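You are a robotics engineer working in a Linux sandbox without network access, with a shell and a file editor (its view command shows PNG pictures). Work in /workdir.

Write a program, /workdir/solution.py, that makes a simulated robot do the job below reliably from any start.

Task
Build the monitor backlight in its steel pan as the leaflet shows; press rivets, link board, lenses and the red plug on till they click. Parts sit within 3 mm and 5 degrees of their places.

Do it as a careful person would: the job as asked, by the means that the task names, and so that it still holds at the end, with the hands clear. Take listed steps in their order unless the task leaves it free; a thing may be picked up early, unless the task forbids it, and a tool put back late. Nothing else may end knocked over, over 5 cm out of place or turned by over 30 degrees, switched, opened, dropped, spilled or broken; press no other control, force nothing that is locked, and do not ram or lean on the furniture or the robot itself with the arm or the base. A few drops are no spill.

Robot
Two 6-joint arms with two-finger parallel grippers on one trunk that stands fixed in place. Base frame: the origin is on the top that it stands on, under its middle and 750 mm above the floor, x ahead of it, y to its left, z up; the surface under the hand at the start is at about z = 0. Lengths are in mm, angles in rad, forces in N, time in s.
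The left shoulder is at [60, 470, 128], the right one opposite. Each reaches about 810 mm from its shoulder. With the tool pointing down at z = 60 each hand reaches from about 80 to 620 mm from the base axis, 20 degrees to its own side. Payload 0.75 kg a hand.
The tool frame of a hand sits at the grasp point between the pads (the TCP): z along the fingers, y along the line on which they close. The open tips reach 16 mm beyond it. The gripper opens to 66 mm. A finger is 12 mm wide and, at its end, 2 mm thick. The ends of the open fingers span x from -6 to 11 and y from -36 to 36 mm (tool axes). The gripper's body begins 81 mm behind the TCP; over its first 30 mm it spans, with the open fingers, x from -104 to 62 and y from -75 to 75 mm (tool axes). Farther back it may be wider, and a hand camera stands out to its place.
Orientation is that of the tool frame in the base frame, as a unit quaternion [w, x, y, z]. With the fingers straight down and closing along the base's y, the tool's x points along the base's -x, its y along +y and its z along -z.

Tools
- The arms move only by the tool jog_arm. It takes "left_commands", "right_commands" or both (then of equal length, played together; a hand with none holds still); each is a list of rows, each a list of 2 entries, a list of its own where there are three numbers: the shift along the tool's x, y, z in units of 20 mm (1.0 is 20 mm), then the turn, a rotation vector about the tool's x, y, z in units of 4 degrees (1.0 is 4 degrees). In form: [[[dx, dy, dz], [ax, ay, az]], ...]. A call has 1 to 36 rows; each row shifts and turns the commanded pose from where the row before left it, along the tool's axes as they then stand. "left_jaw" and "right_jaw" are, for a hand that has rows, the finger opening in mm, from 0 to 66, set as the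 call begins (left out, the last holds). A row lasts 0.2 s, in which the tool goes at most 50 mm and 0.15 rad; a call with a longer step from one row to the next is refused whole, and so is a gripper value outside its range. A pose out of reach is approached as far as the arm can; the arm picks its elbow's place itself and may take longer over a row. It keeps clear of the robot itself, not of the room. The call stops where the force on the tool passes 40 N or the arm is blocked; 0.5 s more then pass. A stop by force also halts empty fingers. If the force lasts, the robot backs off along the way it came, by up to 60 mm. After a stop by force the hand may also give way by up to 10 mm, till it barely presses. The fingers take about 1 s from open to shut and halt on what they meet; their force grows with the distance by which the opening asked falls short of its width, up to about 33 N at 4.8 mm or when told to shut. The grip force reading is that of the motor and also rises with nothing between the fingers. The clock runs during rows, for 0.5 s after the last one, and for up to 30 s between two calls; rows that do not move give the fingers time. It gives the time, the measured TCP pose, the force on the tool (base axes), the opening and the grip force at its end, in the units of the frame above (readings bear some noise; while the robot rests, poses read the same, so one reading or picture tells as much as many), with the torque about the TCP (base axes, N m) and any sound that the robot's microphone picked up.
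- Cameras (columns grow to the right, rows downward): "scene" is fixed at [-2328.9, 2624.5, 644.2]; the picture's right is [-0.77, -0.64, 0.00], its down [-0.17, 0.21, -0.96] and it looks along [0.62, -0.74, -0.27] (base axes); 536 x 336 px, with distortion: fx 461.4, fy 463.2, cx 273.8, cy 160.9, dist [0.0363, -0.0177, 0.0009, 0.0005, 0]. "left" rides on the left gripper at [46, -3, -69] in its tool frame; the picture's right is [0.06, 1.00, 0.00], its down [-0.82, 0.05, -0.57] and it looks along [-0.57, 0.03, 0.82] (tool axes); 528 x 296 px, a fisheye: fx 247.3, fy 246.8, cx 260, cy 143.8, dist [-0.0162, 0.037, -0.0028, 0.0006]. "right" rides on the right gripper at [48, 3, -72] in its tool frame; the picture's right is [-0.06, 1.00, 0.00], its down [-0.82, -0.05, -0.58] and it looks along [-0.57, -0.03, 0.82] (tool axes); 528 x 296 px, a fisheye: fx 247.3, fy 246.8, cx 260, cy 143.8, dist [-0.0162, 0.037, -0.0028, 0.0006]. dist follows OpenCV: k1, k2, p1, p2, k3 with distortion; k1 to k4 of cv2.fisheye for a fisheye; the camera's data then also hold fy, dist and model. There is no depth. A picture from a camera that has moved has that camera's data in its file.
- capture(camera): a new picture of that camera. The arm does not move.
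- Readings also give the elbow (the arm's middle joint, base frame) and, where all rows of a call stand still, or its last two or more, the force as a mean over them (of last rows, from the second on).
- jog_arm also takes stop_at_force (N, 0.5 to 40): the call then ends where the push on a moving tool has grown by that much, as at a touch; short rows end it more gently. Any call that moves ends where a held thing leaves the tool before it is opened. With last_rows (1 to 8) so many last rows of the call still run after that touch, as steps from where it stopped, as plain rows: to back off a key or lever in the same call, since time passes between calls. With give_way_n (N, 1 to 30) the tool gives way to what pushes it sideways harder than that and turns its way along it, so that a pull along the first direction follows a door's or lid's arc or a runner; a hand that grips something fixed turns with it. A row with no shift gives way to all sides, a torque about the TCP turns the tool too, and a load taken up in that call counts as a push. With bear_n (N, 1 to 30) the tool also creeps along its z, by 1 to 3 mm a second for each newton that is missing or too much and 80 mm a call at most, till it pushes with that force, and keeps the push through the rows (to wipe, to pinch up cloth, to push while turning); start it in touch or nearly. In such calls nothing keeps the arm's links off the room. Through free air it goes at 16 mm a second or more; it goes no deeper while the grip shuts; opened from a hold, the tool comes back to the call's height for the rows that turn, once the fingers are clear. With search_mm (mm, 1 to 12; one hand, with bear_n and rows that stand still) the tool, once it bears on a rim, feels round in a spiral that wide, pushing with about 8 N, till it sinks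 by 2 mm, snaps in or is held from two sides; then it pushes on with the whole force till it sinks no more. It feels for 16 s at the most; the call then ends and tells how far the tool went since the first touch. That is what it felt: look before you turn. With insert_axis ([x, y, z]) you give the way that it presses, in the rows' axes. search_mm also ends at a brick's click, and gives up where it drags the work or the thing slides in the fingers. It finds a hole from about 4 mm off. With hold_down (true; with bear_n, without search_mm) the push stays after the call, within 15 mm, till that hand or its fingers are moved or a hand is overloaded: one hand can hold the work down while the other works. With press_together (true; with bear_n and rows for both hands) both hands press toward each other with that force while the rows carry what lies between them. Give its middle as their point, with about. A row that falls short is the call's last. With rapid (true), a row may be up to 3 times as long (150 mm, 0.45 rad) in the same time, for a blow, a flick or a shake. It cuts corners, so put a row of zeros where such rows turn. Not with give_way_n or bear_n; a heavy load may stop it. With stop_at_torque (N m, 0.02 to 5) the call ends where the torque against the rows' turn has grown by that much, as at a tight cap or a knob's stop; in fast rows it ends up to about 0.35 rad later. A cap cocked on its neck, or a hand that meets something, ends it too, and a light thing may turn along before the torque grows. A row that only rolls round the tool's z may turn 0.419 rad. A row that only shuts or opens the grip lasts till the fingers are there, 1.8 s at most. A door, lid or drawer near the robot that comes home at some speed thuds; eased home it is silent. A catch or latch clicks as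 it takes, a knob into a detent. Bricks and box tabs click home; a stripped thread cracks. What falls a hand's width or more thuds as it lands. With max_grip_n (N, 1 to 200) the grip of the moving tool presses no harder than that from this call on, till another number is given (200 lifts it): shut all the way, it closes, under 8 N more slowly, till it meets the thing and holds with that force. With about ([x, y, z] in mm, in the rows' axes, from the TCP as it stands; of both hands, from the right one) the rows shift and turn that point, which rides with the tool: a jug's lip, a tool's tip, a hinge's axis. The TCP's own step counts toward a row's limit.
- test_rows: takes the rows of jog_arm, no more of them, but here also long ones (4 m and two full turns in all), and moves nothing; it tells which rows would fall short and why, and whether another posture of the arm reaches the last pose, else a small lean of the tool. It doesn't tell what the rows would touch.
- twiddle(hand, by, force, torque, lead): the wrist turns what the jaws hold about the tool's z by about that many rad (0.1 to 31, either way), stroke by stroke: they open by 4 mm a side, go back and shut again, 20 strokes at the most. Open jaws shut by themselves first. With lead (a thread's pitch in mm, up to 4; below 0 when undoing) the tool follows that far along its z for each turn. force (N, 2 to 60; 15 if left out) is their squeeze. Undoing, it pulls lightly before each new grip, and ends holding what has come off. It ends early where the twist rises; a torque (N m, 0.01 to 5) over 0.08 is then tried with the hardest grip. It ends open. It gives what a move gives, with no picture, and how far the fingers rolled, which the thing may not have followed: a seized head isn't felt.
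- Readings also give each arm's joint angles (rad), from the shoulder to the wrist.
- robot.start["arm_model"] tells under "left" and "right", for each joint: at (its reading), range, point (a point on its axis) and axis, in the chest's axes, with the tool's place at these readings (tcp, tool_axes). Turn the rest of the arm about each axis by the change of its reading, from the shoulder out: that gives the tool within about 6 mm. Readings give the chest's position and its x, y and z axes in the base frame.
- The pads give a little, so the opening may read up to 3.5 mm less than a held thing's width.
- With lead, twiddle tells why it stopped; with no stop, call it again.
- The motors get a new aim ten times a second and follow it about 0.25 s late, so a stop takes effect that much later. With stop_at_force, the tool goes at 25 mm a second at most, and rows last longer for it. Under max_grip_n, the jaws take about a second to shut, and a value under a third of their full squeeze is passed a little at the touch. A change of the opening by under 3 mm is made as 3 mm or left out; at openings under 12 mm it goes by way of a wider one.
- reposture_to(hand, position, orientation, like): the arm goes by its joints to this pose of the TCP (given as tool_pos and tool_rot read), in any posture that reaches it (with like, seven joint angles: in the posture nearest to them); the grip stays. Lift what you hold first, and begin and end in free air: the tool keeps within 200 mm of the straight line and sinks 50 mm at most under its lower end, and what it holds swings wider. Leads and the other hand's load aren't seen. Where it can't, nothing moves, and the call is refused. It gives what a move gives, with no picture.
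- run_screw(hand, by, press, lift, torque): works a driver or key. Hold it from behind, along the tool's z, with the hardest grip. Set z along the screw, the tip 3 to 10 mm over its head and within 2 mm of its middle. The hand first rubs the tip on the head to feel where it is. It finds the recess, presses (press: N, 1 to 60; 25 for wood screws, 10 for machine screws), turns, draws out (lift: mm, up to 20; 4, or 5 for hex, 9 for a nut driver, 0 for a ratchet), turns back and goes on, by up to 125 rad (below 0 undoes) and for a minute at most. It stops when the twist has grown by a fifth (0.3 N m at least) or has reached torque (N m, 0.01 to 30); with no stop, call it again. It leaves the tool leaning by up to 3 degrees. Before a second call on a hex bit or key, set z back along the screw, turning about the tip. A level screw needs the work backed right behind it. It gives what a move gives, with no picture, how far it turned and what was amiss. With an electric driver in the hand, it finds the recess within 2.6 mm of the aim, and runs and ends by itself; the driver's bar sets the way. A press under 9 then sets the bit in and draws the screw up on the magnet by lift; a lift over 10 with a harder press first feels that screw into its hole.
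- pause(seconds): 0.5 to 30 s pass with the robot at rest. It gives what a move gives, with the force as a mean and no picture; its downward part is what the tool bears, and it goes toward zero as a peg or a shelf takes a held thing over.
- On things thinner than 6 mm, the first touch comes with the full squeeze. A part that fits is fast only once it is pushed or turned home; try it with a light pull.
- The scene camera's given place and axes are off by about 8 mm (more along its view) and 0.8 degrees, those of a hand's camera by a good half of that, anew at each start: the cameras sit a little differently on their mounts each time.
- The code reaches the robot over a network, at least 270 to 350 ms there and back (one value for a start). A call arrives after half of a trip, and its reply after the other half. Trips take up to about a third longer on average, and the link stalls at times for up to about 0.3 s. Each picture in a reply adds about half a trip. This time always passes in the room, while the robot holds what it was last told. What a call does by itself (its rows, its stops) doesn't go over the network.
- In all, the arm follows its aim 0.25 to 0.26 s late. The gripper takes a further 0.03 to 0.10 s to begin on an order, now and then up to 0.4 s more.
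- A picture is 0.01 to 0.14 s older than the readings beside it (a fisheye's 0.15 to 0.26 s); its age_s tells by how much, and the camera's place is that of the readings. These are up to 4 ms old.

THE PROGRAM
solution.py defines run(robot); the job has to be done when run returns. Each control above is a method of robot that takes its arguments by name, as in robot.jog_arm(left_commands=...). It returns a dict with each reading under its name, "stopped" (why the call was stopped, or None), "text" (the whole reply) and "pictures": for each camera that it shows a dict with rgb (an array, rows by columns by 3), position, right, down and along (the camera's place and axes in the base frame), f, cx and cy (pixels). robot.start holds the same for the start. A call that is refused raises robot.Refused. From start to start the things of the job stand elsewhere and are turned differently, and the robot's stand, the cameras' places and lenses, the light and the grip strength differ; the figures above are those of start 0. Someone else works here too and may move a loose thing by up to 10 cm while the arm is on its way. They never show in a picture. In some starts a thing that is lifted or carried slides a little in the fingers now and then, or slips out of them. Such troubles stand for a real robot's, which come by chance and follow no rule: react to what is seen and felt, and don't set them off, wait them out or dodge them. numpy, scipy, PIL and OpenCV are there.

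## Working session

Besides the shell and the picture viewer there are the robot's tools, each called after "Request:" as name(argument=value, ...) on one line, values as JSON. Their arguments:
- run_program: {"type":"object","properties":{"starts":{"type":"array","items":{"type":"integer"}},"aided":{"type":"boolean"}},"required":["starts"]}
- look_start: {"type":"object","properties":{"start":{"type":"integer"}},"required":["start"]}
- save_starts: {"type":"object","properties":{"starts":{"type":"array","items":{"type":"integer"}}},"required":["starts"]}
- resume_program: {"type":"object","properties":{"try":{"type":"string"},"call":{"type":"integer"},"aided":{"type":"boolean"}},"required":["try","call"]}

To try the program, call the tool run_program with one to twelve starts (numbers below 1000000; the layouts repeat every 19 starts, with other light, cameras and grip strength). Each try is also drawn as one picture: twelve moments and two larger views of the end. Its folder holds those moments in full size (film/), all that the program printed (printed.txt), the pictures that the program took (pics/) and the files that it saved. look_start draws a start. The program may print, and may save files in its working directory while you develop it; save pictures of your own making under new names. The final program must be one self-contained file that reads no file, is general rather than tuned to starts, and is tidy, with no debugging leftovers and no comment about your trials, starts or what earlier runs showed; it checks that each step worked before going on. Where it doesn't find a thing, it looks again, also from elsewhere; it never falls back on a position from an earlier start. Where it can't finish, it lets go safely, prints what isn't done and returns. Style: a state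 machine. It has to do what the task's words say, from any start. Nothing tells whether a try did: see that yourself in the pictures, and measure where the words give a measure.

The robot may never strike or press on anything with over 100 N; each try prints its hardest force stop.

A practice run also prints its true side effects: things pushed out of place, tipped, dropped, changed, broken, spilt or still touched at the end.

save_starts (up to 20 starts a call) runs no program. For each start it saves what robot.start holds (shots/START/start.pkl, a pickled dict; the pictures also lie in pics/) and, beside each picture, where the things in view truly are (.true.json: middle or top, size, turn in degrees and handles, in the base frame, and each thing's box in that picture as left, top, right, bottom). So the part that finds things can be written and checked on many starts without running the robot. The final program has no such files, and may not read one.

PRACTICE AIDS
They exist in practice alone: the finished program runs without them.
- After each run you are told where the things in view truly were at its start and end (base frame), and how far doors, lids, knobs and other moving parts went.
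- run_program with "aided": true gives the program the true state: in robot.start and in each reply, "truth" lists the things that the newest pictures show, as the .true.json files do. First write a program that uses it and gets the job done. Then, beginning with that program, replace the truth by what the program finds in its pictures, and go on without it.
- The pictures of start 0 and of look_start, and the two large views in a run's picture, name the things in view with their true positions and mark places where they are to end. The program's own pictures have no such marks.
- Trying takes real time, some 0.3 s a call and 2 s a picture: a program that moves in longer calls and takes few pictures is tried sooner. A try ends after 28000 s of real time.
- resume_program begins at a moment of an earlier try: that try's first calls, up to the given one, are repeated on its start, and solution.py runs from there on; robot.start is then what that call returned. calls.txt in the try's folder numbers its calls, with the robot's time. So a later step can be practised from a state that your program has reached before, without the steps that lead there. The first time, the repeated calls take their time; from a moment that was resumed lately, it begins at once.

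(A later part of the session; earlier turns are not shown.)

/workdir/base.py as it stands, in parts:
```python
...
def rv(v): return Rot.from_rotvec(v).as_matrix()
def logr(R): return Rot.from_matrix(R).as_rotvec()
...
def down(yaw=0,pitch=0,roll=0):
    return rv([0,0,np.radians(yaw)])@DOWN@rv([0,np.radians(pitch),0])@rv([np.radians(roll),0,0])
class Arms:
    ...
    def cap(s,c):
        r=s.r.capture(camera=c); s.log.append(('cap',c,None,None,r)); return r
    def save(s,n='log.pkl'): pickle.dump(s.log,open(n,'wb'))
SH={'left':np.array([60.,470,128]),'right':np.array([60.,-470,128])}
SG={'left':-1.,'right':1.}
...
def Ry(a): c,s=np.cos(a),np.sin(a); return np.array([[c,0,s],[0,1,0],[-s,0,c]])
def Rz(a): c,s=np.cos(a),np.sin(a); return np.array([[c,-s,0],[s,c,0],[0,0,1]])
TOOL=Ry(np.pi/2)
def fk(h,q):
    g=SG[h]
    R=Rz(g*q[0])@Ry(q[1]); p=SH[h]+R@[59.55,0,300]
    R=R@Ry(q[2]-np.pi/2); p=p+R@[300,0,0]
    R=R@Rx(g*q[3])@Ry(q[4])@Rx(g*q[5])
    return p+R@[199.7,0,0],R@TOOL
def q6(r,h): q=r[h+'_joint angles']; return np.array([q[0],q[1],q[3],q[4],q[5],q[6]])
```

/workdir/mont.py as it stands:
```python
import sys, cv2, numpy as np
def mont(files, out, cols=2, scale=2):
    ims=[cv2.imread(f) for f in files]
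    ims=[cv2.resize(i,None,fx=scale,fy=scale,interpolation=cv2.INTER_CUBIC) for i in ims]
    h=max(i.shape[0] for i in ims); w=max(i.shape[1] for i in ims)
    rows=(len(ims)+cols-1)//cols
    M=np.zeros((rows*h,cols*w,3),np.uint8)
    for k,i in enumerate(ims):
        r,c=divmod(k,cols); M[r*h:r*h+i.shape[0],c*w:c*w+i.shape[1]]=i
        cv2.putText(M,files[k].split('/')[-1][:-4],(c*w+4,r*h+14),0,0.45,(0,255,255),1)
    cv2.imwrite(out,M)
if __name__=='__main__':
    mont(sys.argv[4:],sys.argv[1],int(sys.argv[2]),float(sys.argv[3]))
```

View /workdir/v/a.png

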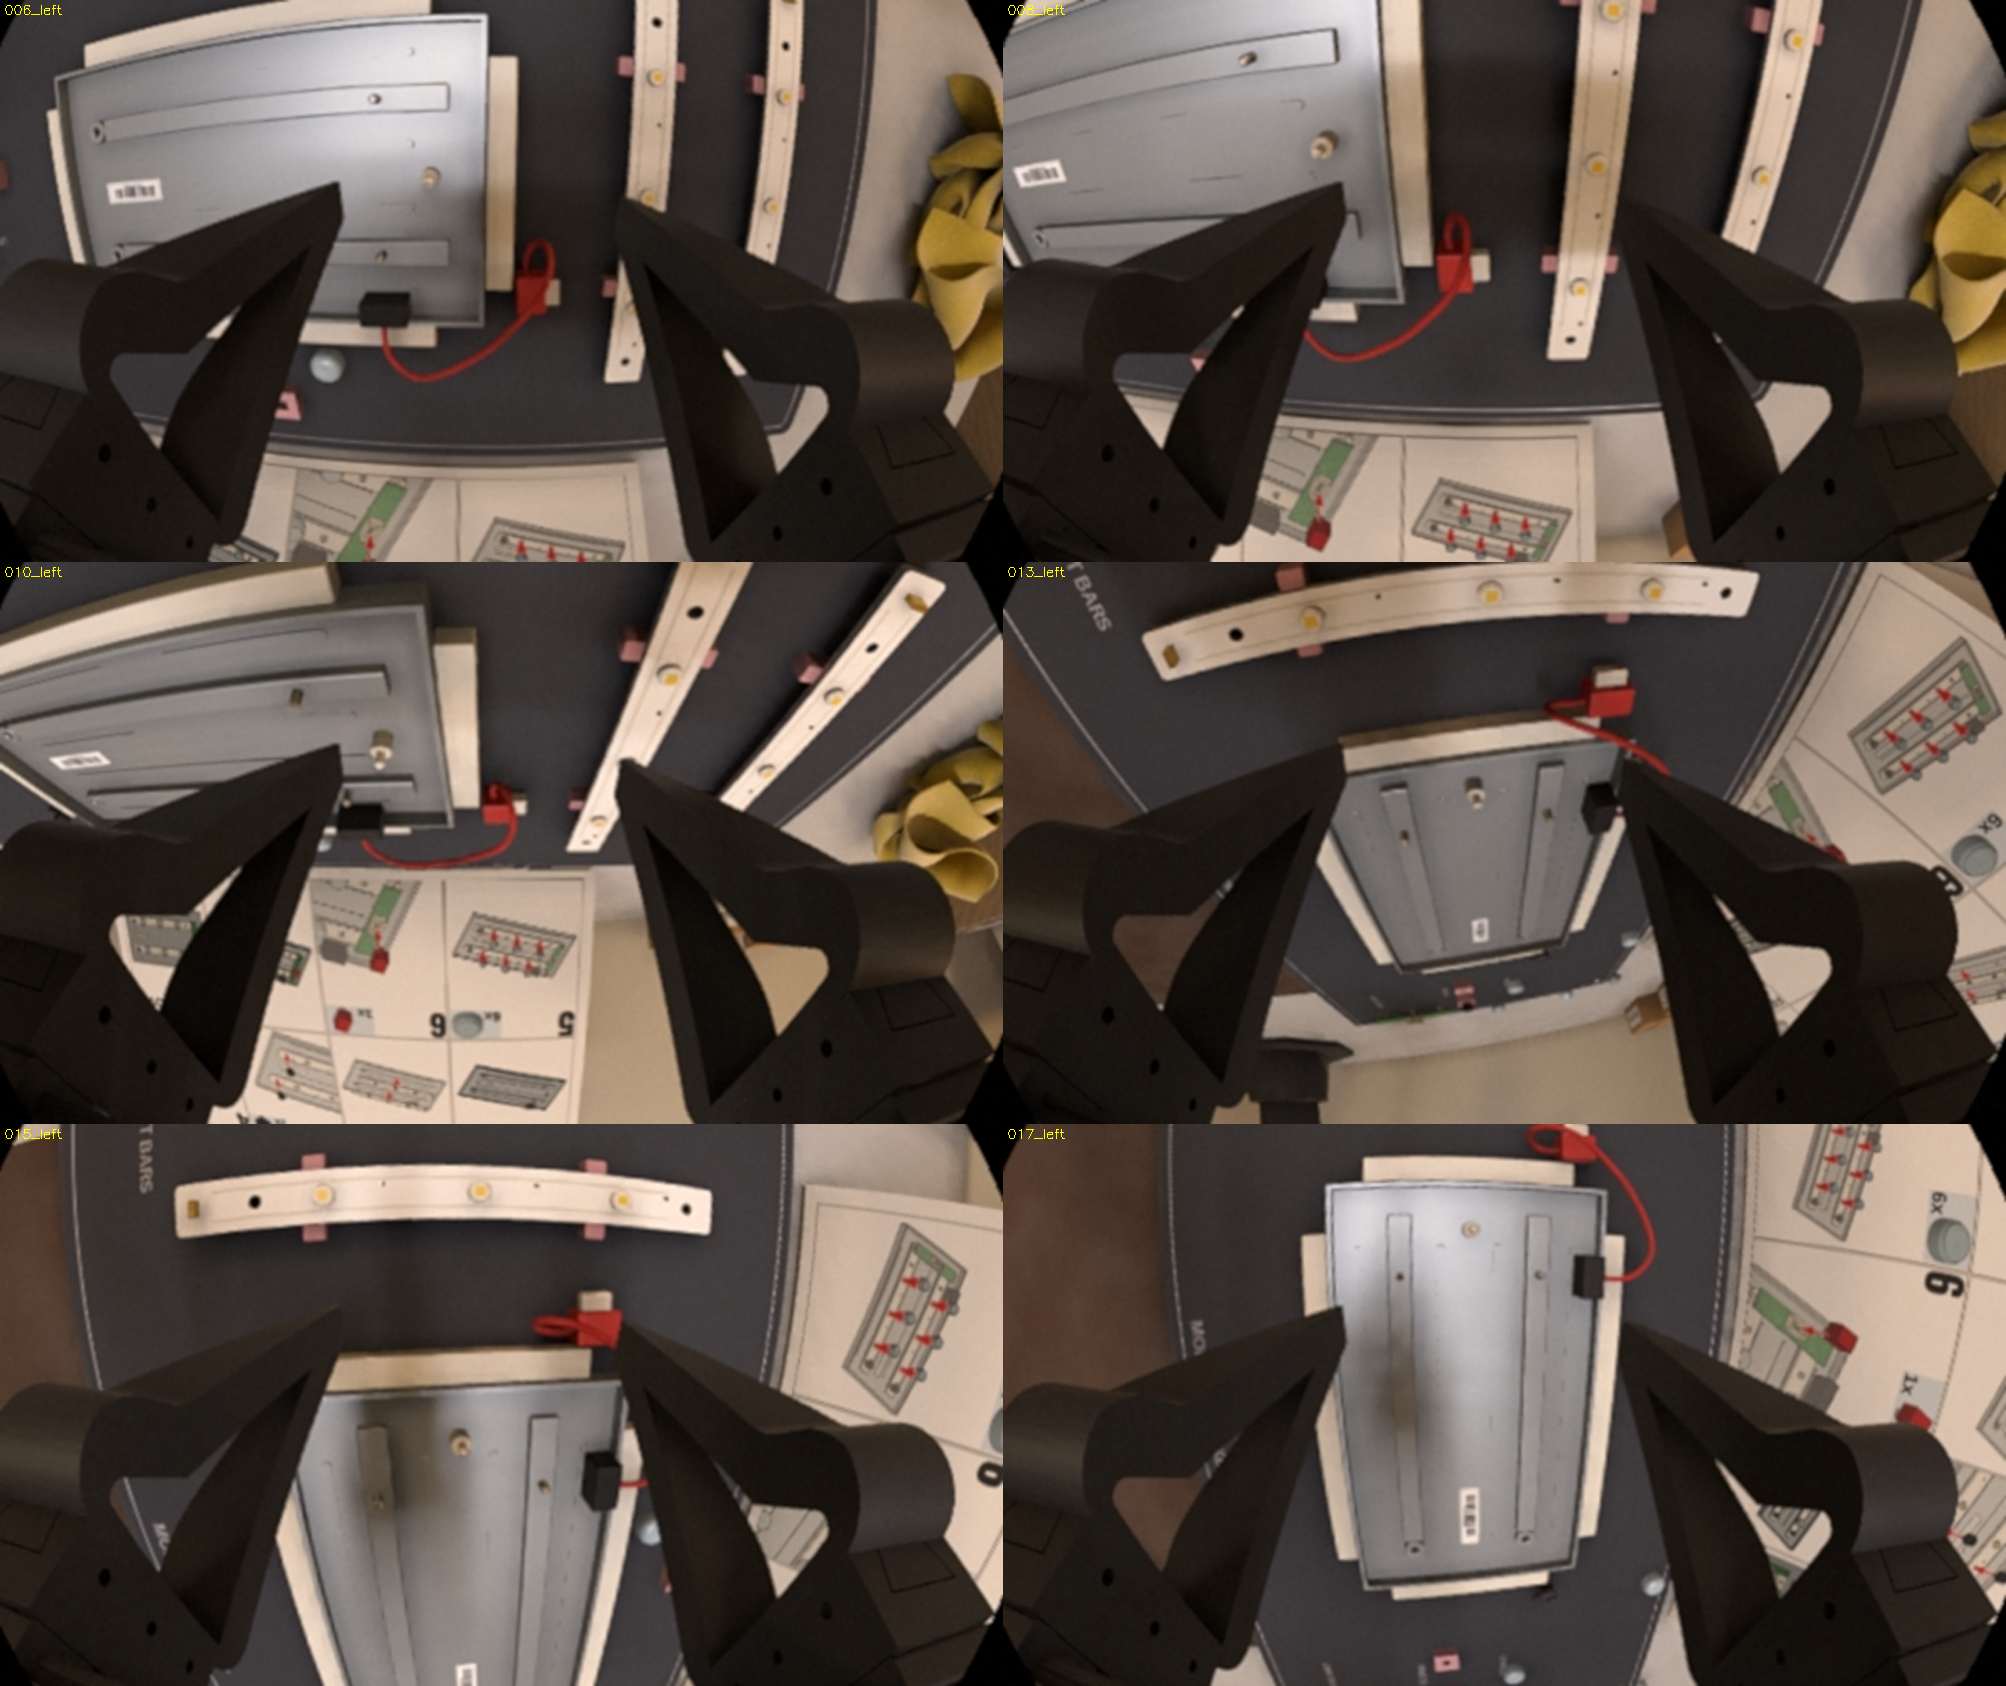

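View /workdir/v/b.png

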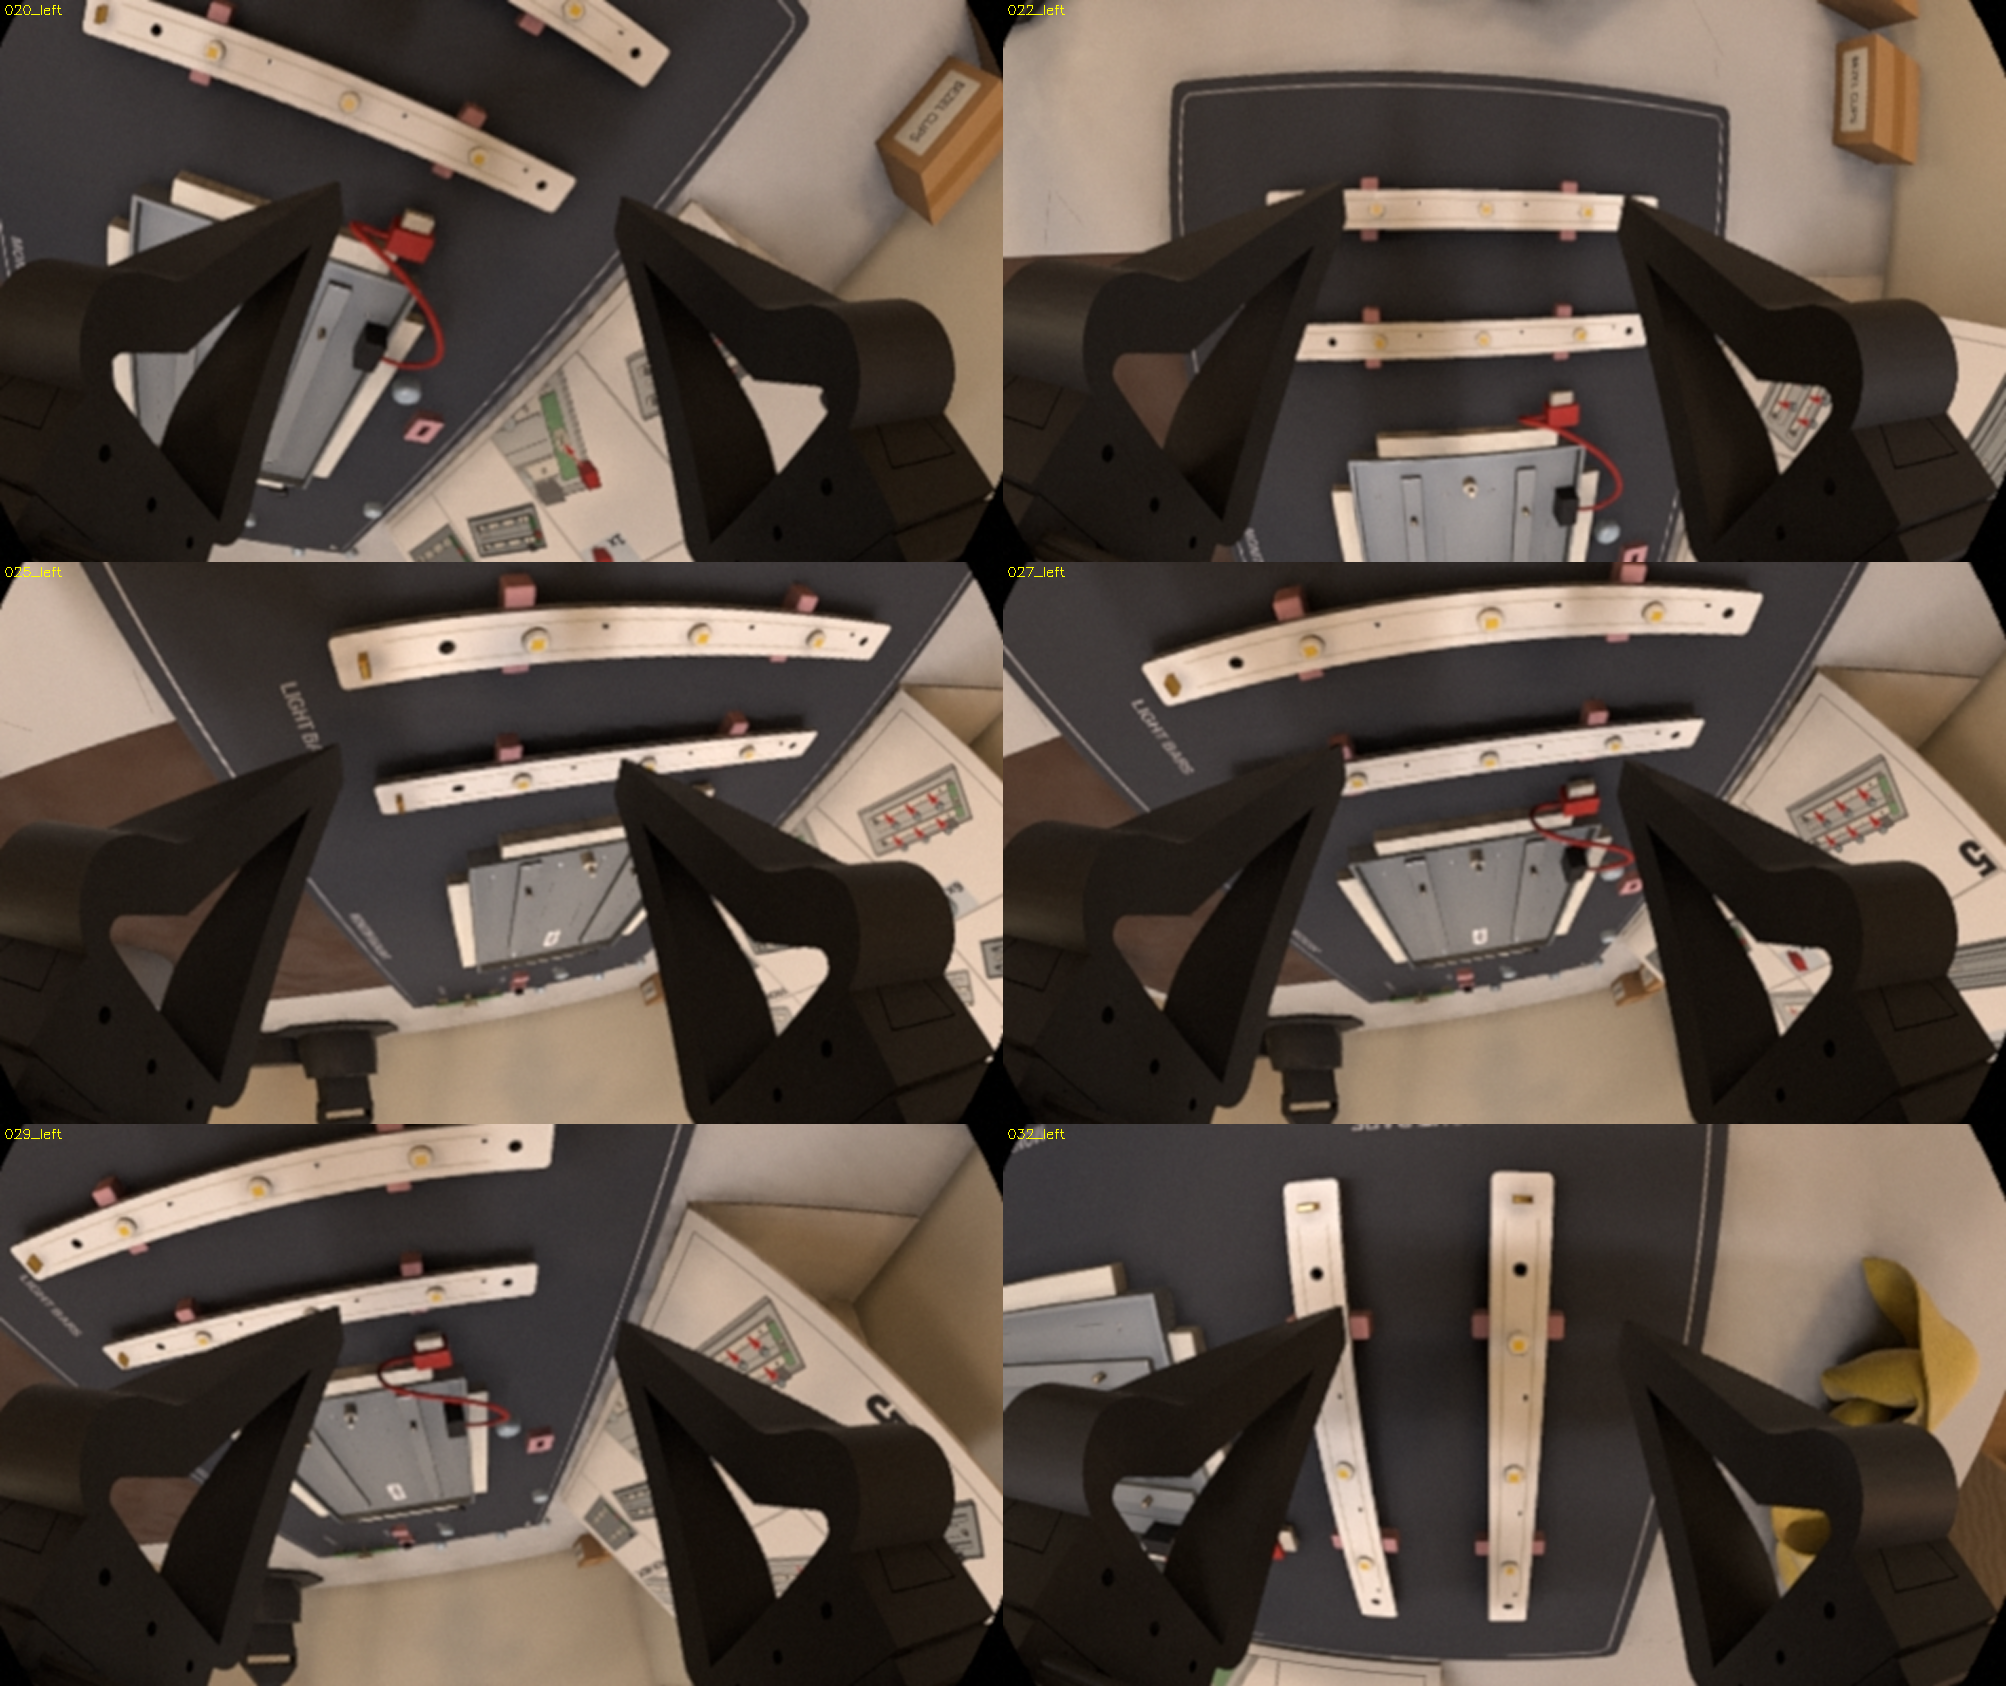

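```bash
cd /workdir; cat >> base.py <<'EOF'
L1=np.hypot(59.55,300); A1=np.arctan2(59.55,300)
QLO=np.array([-3.05,-1.81,0.035,-3.05,-1.83,-3.05]); QHI=np.array([3.05,1.22,3.10,3.05,2.199,3.05])
def ik(h,p,R):
    g=SG[h]; W=np.array(p)-R[:,2]*199.7-SH[h]
    yaw=np.arctan2(W[1],W[0]); r=np.hypot(W[0],W[1]); d=np.linalg.norm(W)
    if d>L1+300-1: return None
    a=np.arccos((L1**2+d*d-300**2)/(2*L1*d)); b=np.arccos((L1**2+300**2-d*d)/(2*L1*300))
    q2=np.arctan2(r,W[2])-a-A1; q3=np.pi-b+A1
    M=(Rz(yaw)@Ry(q2+q3-np.pi/2)).T@R@TOOL.T
    q5=np.arccos(np.clip(M[0,0],-1,1)); q4=np.arctan2(M[1,0],-M[2,0]); q6_=np.arctan2(M[0,1],M[0,2])
    return np.array([g*yaw,q2,q3,g*q4,q5,g*q6_])
def jac(h,q):
    p,R=fk(h,q); J=np.zeros((6,6))
    for i in range(6):
        d=np.zeros(6); d[i]=1e-5; p2,R2=fk(h,q+d); J[:3,i]=(p2-p)/1e-5; J[3:,i]=logr(R2@R.T)/1e-5
    return J
def reach(h,p,R):
    q=ik(h,p,R); return q is not None and q[2]>0.42 and np.all(q>QLO+0.03) and np.all(q<QHI-0.03) and q[4]>0.15
EOF
cat base.py > solution.py; cat >> solution.py <<'EOF'
def run(robot):
    A=Arms(robot); t0=time.time()
    def go(h,p,R,**k):
        if not reach(h,p,R): print('no reach',h,p,ik(h,p,R)); return False
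        A.go(h,p,R,**k); return True
    def view(h,tgt,yaw,pitch,z=48,ang=12):
        R=down(yaw,pitch); c=R@[47,0,-71]
        d=R@[-np.sin(np.radians(35-ang)),0,np.cos(np.radians(35-ang))]
        cam=np.array(tgt)-d*((z+c[2]-tgt[2])/-d[2])
        if go(h,cam-c,R,rest=1): A.cap(h)
    go('right',[289,-300,200],down(0))
    view('left',[378,70,10],0,10,90,10)
    view('left',[378,90,10],0,10,50)
    view('left',[345,70,10],0,-25,48)
    view('left',[378,90,10],-90,-30,52)
    view('left',[378,90,10],-90,15,52)
    view('left',[430,135,10],-60,0,60)
    view('left',[430,135,10],0,-20,60)
    go('left',[330,250,200],down(0))
    view('right',[378,-70,10],0,10,90,10)
    view('right',[345,-90,10],0,10,45)
    view('right',[378,-90,10],90,-30,48)
    view('right',[378,-90,10],90,15,45)
    view('right',[428,-146,13],90,0,42)
    view('right',[428,-146,13],0,0,42)
    view('right',[358,-240,13],0,-30,45)
    view('right',[296,-285,13],0,15,45)
    view('right',[296,-285,13],90,-30,45)
    view('right',[411,-237,13],0,-30,42)
    go('right',[330,-200,200],down(0))
    go('left',[330,130,210],down(-90,-50))
    go('right',[330,-70,130],down(0)); A.cap('left')
    go('right',[330,-70,130],down(90)); A.cap('left')
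    go('left',[330,250,200],down(0))
    go('right',[378,-80,80],down(45))
    rng=np.random.default_rng(0)
    for i in range(40):
        go('right',np.array([378,-80,80])+rng.normal(size=3)*12,rv(rng.normal(size=3)*0.05)@down(45),rest=2)
    A.save()
EOF
```

```text
(no output)
```

Request:
run_program(starts=[0])

```text
start 0: the program ran to its end; ended at 133 s after 84 calls; force stops 0; side effects: none; picture: runs/004_start0/film.png
truly, at the start (base frame, mm): white light bar middle [378.0, 180.0, 19.0], turned 0.0 degrees; white light bar middle [378.0, 245.0, 19.0], turned 0.0 degrees; round lens middle [474.0, 29.0, 12.0], turned 139.0 degrees; round lens middle [411.0, -237.0, 12.0], turned 120.0 degrees; round lens middle [395.0, -331.0, 9.0], turned 1.0 degrees; black push rivet middle [428.0, -146.0, 13.0], turned -64.0 degrees; round lens middle [518.0, -159.0, 12.0], turned 158.0 degrees; round lens middle [481.0, -331.0, 9.0], turned 111.0 degrees; round lens middle [544.0, -315.0, 9.0], turned 24.0 degrees; black push rivet middle [358.0, -255.0, 17.0], turned -90.0 degrees; green link board middle [296.0, -285.0, 15.0], turned 90.0 degrees; red power plug middle [430.0, 135.0, 13.0], turned -62.0 degrees; red power lead middle [438.0, 109.0, 29.0]; steel backlight pan middle [378.0, -5.0, 17.0], turned -90.0 degrees; black kit board middle [378.0, -5.0, 8.0], turned -90.0 degrees; leaflet middle [646.0, -5.0, 133.0], turned -90.0 degrees
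truly, at the end (base frame, mm): white light bar middle [378.0, 180.0, 19.0], turned 0.0 degrees; round lens middle [474.0, 29.0, 12.0], turned 139.0 degrees; round lens middle [411.0, -237.0, 12.0], turned 120.0 degrees; black push rivet middle [428.0, -145.0, 13.0], turned -64.0 degrees; round lens middle [518.0, -159.0, 12.0], turned 158.0 degrees; round lens middle [481.0, -331.0, 9.0], turned 112.0 degrees; round lens middle [544.0, -315.0, 9.0], turned 23.0 degrees; green link board middle [296.0, -285.0, 15.0], turned 90.0 degrees; red power plug middle [435.0, 139.0, 13.0], turned -66.0 degrees; steel backlight pan middle [378.0, -5.0, 17.0], turned -90.0 degrees; black kit board middle [378.0, -5.0, 8.0], turned -90.0 degrees; red power lead middle [441.0, 113.0, 29.0]; yellow cloth middle [404.0, 422.0, 22.0], its own corners [[294.0, 391.0, 1.0], [417.0, 385.0, 1.0], [448.0, 503.0, 1.0], [375.0, 368.0, 22.0]], 18% lying open; leaflet middle [646.0, -5.0, 133.0], turned -90.0 degrees; spares box lid middle [361.0, 45.0, -218.0], turned to -0.0 degrees (shut 90.0, open 0.0); spares box back wall middle [450.0, 45.0, -218.0], turned to -0.0 degrees (shut 90.0, open 0.0)
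truly, parts that move: spares box lid turns from 90 (shut) to 0 (open) degrees: -0 at the start, -0 to -0 on the way, -0 at the end; spares box lid flap turns from 90 (shut) to 0 (open) degrees: 0 at the start, 0 to 0 on the way, 0 at the end; spares box back wall turns from 90 (shut) to 0 (open) degrees: -0 at the start, -0 to -0 on the way, -0 at the end
12] None [] 107.9
right cmd [381.8 -84.3  57.2] err [-1.1  2.   4.4] [ 0.26  0.05 -0.29] F [0.0, 0.8, 1.7] q [0.892, 0.567, 0.0, 1.3, -0.033, 1.25, 0.068] None [] 109.5
right cmd [374.5 -79.   69.8] err [ 2.4 -3.9  0.4] [-0.35 -0.09 -0.25] F [-4.2, -6.6, 0.0] q [0.894, 0.581, 0.0, 1.246, -0.021, 1.337, 0.19] None [] 111.1
right cmd [381.6 -81.3  65.8] err [ 1.  -3.3  0.6] [ 0.2   0.19 -0.79] F [-5.2, -6.4, -0.4] q [0.894, 0.663, 0.0, 1.121, -0.049, 1.471, 0.143] None [] 112.6
right cmd [371.6 -82.8 101.8] err [-0.4  0.8 -9.9] [-0.88  0.84  0.23] F [5.8, 6.9, 0.1] q [0.894, 0.555, 0.0, 1.216, 0.003, 1.396, 0.176] None [] 114.2
right cmd [397.8 -69.   92.8] err [ 0.1 -1.5 -1.7] [-0.35  0.26 -0.36] F [-6.0, -6.5, -1.3] q [0.855, 0.667, 0.0, 1.025, 0.035, 1.487, 0.054] None [] 115.6
right cmd [385.4 -81.8  62.3] err [ 2.9 -1.5 -9.5] [-0.95  1.04  0.02] F [5.3, 7.0, -0.6] q [0.881, 0.557, 0.0, 1.353, -0.042, 1.155, 0.122] None [] 117.2
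right cmd [375.5 -92.5  87.4] err [ -0.7  -2.  -12.7] [-1.1   1.05 -0.09] F [0.2, 1.3, -2.8] q [0.881, 0.539, 0.0, 1.302, -0.023, 1.321, 0.077] None [] 118.6
right cmd [372.3 -63.3  84.2] err [ 1.4 -1.7  1.1] [-0.02  0.27 -0.25] F [-3.8, -4.5, -0.5] q [0.948, 0.574, 0.0, 1.211, -0.094, 1.328, 0.253] None [] 120.0
right cmd [391.  -80.6  76.6] err [ 2.8 -0.9 -8.9] [-1.05  0.63 -0.62] F [5.1, 6.9, -0.4] q [0.86, 0.552, 0.0, 1.307, 0.0, 1.199, 0.115] None [] 121.4
right cmd [372.3 -73.   72. ] err [ 1.7 -2.6  0.1] [-0.24  0.16 -0.39] F [-5.0, -6.2, -0.4] q [0.93, 0.564, 0.0, 1.271, -0.086, 1.29, 0.138] None [] 123.0
right cmd [387.7 -85.7  82. ] err [-0.2 -0.3  0.3] [-0.29  0.18 -0.29] F [-5.0, -5.9, -0.8] q [0.888, 0.599, 0.0, 1.175, -0.061, 1.407, 0.051] None [] 124.5
right cmd [379.6 -52.3  70.6] err [-0.  -2.4  1.8] [-0.57  0.01  0.04] F [-4.4, -7.0, -0.6] q [0.913, 0.639, 0.0, 1.138, 0.005, 1.346, 0.098] None [] 125.9
right cmd [377.9 -86.7  69.6] err [ 0.1  0.3 -8.7] [-1.11  0.7   0.17] F [4.3, 7.1, -0.9] q [0.843, 0.503, 0.0, 1.419, 0.098, 1.124, 0.117] None [] 127.5
right cmd [370.2 -71.9  74. ] err [ 0.4 -2.7  0.6] [-0.06  0.12 -0.72] F [-5.2, -5.3, -0.1] q [0.873, 0.559, 0.0, 1.272, 0.086, 1.295, 0.084] None [] 129.1
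right cmd [372.3 -92.1  71.6] err [ 2.1 -2.9 -1. ] [-0.02  0.36 -0.86] F [-3.6, -6.1, -0.9] q [0.873, 0.597, 0.0, 1.218, 0.002, 1.424, 0.021] None [] 130.8
right cmd [362.9 -94.2  58.8] err [ 1.7 -0.3 -8.4] [-0.71  0.89 -0.09] F [4.9, 5.8, -1.1] q [0.951, 0.513, 0.0, 1.442, -0.166, 1.166, 0.288] None [] 132.4
```

```bash
cd /workdir; python3 - <<'EOF'
exec(open('/workdir/base.py').read())
np.set_printoptions(suppress=True,linewidth=170,precision=2)
L=pickle.load(open('/workdir/runs/004_start0/log.pkl','rb'))
prev={}
E=[];T=[];D=[];Q=[]
for k,h,p,R,r in L:
    if k!='jog': continue
    qc=ik(h,p,R); q=q6(r,h); J=jac(h,q)
    tau=-J.T@np.r_[np.array(r[h+'_wrist_force'])/1000,r[h+'_torque']]
    if h in prev: E.append(qc-q);T.append(tau);D.append(q-prev[h]);Q.append(q)
    prev[h]=q
E,T,D,Q=map(np.array,(E,T,D,Q))
for j in range(6):
    A=np.c_[T[:,j],np.ones(len(E))]; c=np.linalg.lstsq(A,E[:,j],rcond=None)[0]
    print(j,'kp',1/c[0],'off',c[1]*1000,'res',np.std(E[:,j]-A@c)*1000,'pos',np.mean(E[D[:,j]>0.005,j])*1000,np.std(E[D[:,j]>0.005,j])*1000,'neg',np.mean(E[D[:,j]<-0.005,j])*1000,np.std(E[D[:,j]<-0.005,j])*1000)
for e,t,d in list(zip(E,T,D))[::3]: print(d*1000,e*1000,t)
EOF
python3 mont.py v/a.png 2 1.9 $(ls runs/004_start0/pics/*right.png | sed -n '4,11p')
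```

```text
0 kp 166.79581415133478 off 2.2770941496361865 res 4.295218369874083 pos 4.584409050905556 2.6358489734365897 neg -1.1286747912406085 5.4459089791734705
1 kp -128.29700339307993 off -10.311915662674581 res 12.728091516937242 pos 1.2816701673366424 4.790232097851326 neg -18.01615416643161 12.676118741867905
2 kp 289.0052200704095 off 4.6078884187939275 res 6.923974991758265 pos 8.239409800656892 10.079152376630404 neg -0.9603098976821746 6.880623834345567
3 kp 186.58735895513604 off -1.1896172066968624 res 4.135756943348664 pos 1.1834874820811692 3.2879490689527917 neg -3.5479074061359266 3.9034035463160217
4 kp 868.6393776041114 off -5.89944873397571 res 8.664576912580218 pos -5.456890713283694 11.906040377478348 neg -6.689997748357869 5.497814583259252
5 kp 21.762984405550817 off -0.14450999604236492 res 3.9510566021439733 pos 4.9050597903556445 6.0420241239869075 neg -4.201876440647558 3.2147791847883083
[ -51.   19.   89.    0. -112.  -58.] [ 0.29  5.95  4.67 -5.17  0.71 -6.81] [ 0.2   1.18  0.75 -0.03  0.01 -0.08]
[ 272.  424. -813. -775.  836.  701.] [  4.55  10.85 -12.01  -4.88   5.67   7.83] [ 0.54 -1.02 -2.65  0.02 -1.85  0.07]
[-188. -422.   61.  337.  559. -375.] [ -2.29  -4.43 -13.37  -2.     7.38  -4.29] [-0.16 -1.08 -0.86 -0.06  0.06 -0.04]
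[ -171.  -261.   513.   490.  -632. -2139.] [ -9.13 -14.61   5.06   2.52   6.88  -2.5 ] [ 0.31 -0.43  1.07 -0.11  0.81 -0.02]
[ -32.  -14.   24.  -10.   56. 1520.] [ 17.81 -10.55 -18.27  12.   -58.59  31.81] [ 1.21  1.9  -4.37  0.95 -4.59  0.83]
[ -260.  -248.   403.   609.  -399. -2309.] [-14.6    6.86   2.51  -5.75   4.07  -7.88] [-0.07  0.64  0.97 -0.3   0.14 -0.02]
[  -77.   -42.   240.   918.  -557. -2110.] [ -3.21  15.25 -18.21   2.44   4.89  -6.37] [-0.94 -0.01 -1.02  0.09 -0.71 -0.05]
[  75.   23. -238. -911.  562. 2092.] [ -0.29  14.57 -15.37  -9.     2.38  13.71] [-0.17 -0.36 -1.83 -0.04 -0.99  0.07]
[   4.   99. -149.  -45.   82.   29.] [ 7.63  2.   -0.44 -5.49 -1.38  3.11] [ 0.44 -1.25 -2.62  0.09 -1.67  0.05]
[  0.  56. -77. -58. 112.  19.] [  2.02  -0.21   3.57  -3.9  -10.37   0.83] [ 0.26 -0.68 -2.15  0.04 -1.47  0.02]
[ -28.  194. -346.   31.  300.  -61.] [ -1.97  -4.03   8.49   3.99 -13.12  -3.82] [-0.47 -0.82 -2.54 -0.13 -1.92 -0.06]
[-49.   0. -73.  28. 155. -72.] [ 2.12 -2.26 -6.29 -0.03  1.74 -1.8 ] [-0.37 -0.44 -1.63 -0.14 -1.07 -0.06]
[ 37.  48. -52.  26. -24. 129.] [ 2.82 -2.27  4.66  5.94 -9.77  3.24] [ 0.15 -0.44 -2.    0.08 -1.63  0.01]
[-35.  -7.  82. -13. -33. -25.] [  0.49 -27.91  16.17  -4.05  -8.07  -2.57] [-0.1   0.13  2.24 -0.08  1.84 -0.05]
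[ -93.    4. -115.   58.  106. -150.] [-0.72 -1.02  0.94  0.56 -6.31 -4.92] [-0.07 -0.62 -1.45  0.01 -0.96 -0.07]
[ -74.   54. -150.  158.   79. -153.] [-0.81 -1.42  0.42  2.38 -4.46 -1.99] [-0.18 -0.94 -2.01  0.03 -1.25 -0.03]
[  2.  14. -54.  12.  87. 122.] [ 5.56  4.96 -6.48  4.98 -0.64  2.32] [ 0.37 -0.44 -2.13  0.21 -1.54  0.09]
[ -39.  112. -191.   32.   91. -122.] [ 2.11 -1.88 -2.36  1.08 -4.56 -4.54] [-0.12 -0.93 -2.39 -0.02 -1.68 -0.08]
[ 67.  35. -91. -71.   7. 176.] [ 4.54 -0.86  4.54 -3.14 -8.    2.16] [-0.16 -0.61 -1.8  -0.17 -1.27  0.04]
[-42.  35. -96.  25. 117. -87.] [ 0.55 -2.13  5.29 -0.13 -8.98 -5.25] [ 0.04 -0.67 -2.16 -0.03 -1.46 -0.04]
[  30.   56. -147.  -12.  171.  -33.] [ 3.49  3.72 -4.4  -0.73 -3.33 -7.99] [-0.34 -0.42 -2.04 -0.12 -1.44 -0.07]
```

View /workdir/v/a.png

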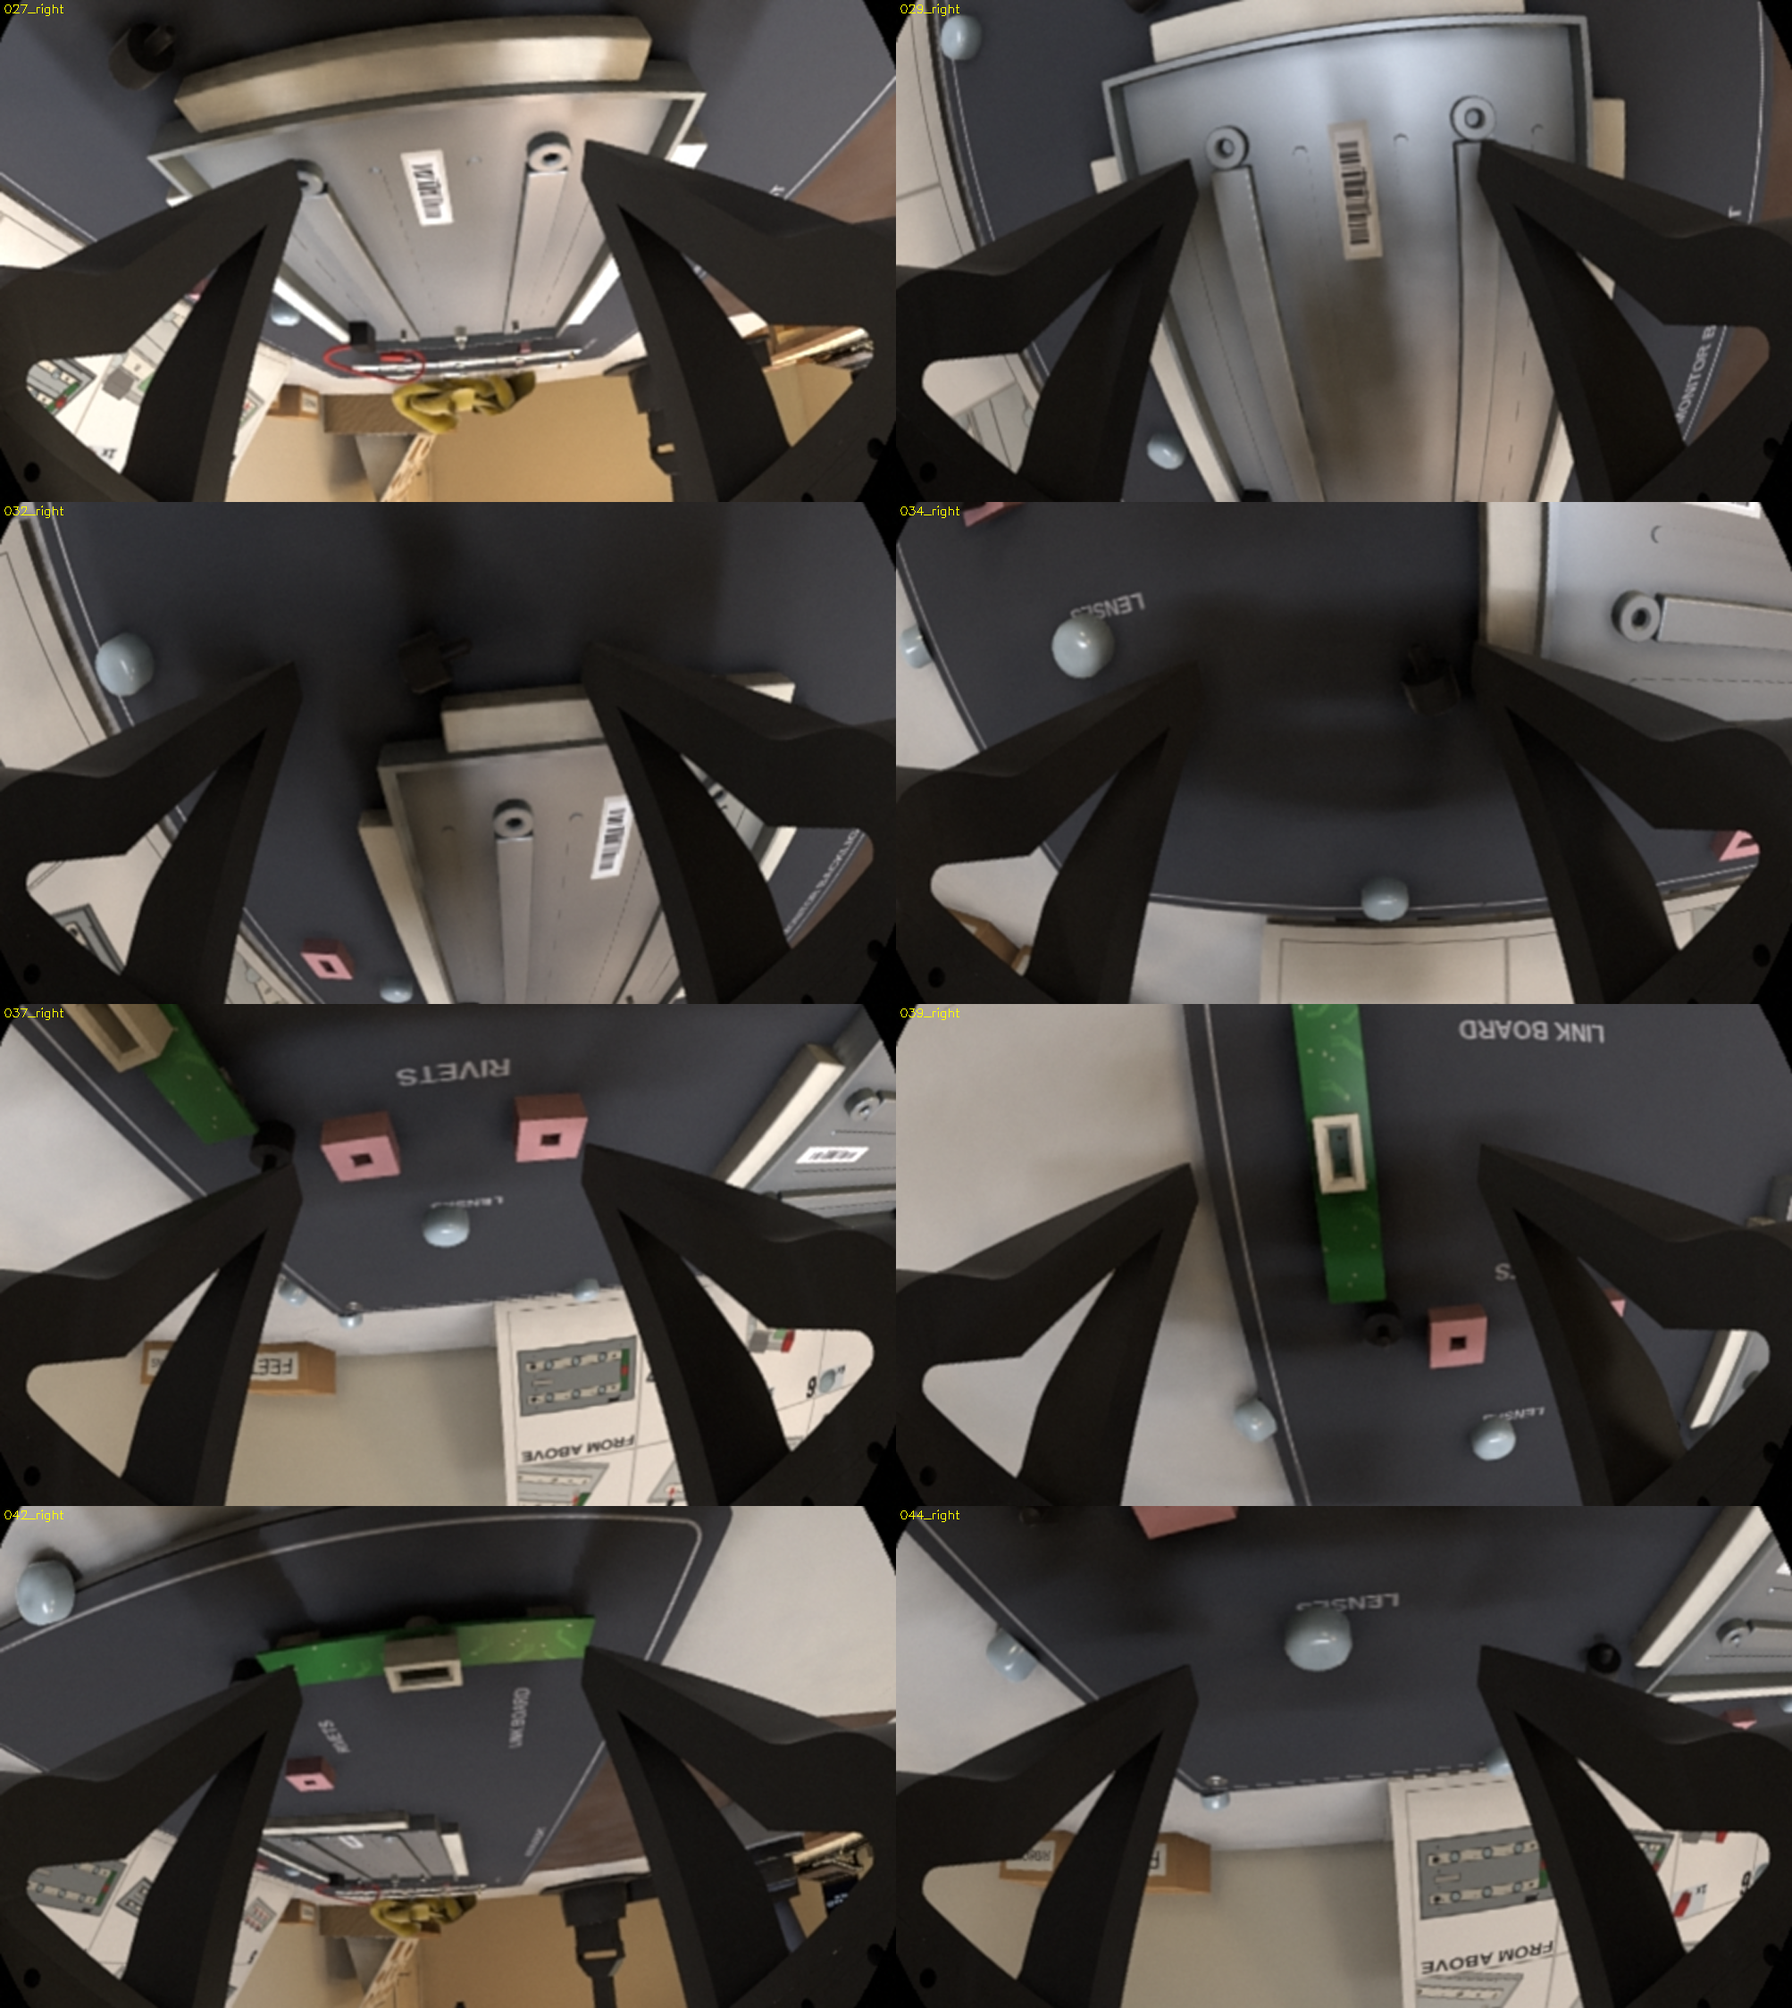

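```bash
cd /workdir
cat >> base.py <<'EOF'
class Cam:
    def __init__(s,P):
        s.f=np.array([P['f'],P['fy']]); s.c=np.array([P['cx'],P['cy']]); s.k=np.array(P['dist'],float)
    def proj(s,X):
        X=np.asarray(X,float); r=np.hypot(X[...,0],X[...,1])+1e-12; t=np.arctan2(r,X[...,2]); t2=t*t; k=s.k
        td=t*(1+t2*(k[0]+t2*(k[1]+t2*(k[2]+t2*k[3]))))
        return X[...,:2]*(td/r)[...,None]*s.f+s.c
    def ray(s,uv):
        m=(np.asarray(uv,float)-s.c)/s.f; td=np.hypot(m[...,0],m[...,1])+1e-12; t=td.copy(); k=s.k
        for _ in range(6):
            t2=t*t; t=t-(t*(1+t2*(k[0]+t2*(k[1]+t2*(k[2]+t2*k[3]))))-td)/(1+t2*(3*k[0]+t2*(5*k[1]+t2*(7*k[2]+t2*9*k[3]))))
        return np.concatenate([m*(np.sin(t)/td)[...,None],np.cos(t)[...,None]],-1)
def campose(P):
    R=np.c_[P['right'],P['down'],P['along']]; u,_,vt=np.linalg.svd(R); return np.array(P['position'],float),u@vt
EOF
cat > t1.py <<'EOF'
exec(open('/workdir/base.py').read())
import json
from scipy.optimize import least_squares
np.set_printoptions(suppress=True,linewidth=170,precision=2)
def load(n):
    P=json.load(open(n+'.json')); P['img']=cv2.imread(n+'.png'); return P
O=np.array([378,-5,0.])
P=load('runs/003_start0/pics/017_left'); C=Cam(P); p,R=campose(P); p=p-O
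uv=(np.array([(1327,1185),(1606,1190),(1575,1566),(1364,1589)])-[1003,1124]+.5)/1.9-.5
X=np.array([[-68,115,19],[68,115,19],[68,-115,19],[-68,-115,19.]])
s=least_squares(lambda x:(C.proj((X-p-x[:3])@(rv(x[3:])@R))-uv).ravel(),np.zeros(6)); print(s.x[:3],np.degrees(s.x[3:]),s.fun)
p=p+s.x[:3];R=rv(s.x[3:])@R
S=5
xs=np.arange(100,-100,-1/S); ys=np.arange(145,-145,-1/S)
out=[]
for z in (12,):
    G=np.stack(np.broadcast_arrays(xs[:,None],ys[None],z+0.),-1); m=C.proj((G-p)@R).astype(np.float32)
    im=cv2.remap(P['img'],m[...,0],m[...,1],cv2.INTER_CUBIC)
    for x in range(-100,101,20):
        for y in range(-140,141,20): cv2.circle(im,(int((145-y)*S),int((100-x)*S)),2,(0,0,255) if x and y else (0,255,0),-1)
    out.append(im)
cv2.imwrite('v/a.png',np.vstack(out))
EOF
python3 t1.py;  python3 mont.py v/b.png 2 1.8 $(ls runs/004_start0/pics/*left.png | sed -n '3,10p')
```

```text
[ 4.98  4.14 16.33] [ 0.71  1.36 -2.29] [-0.12 -0.32 -0.11  0.16 -0.26  0.27  0.51 -0.09]
```

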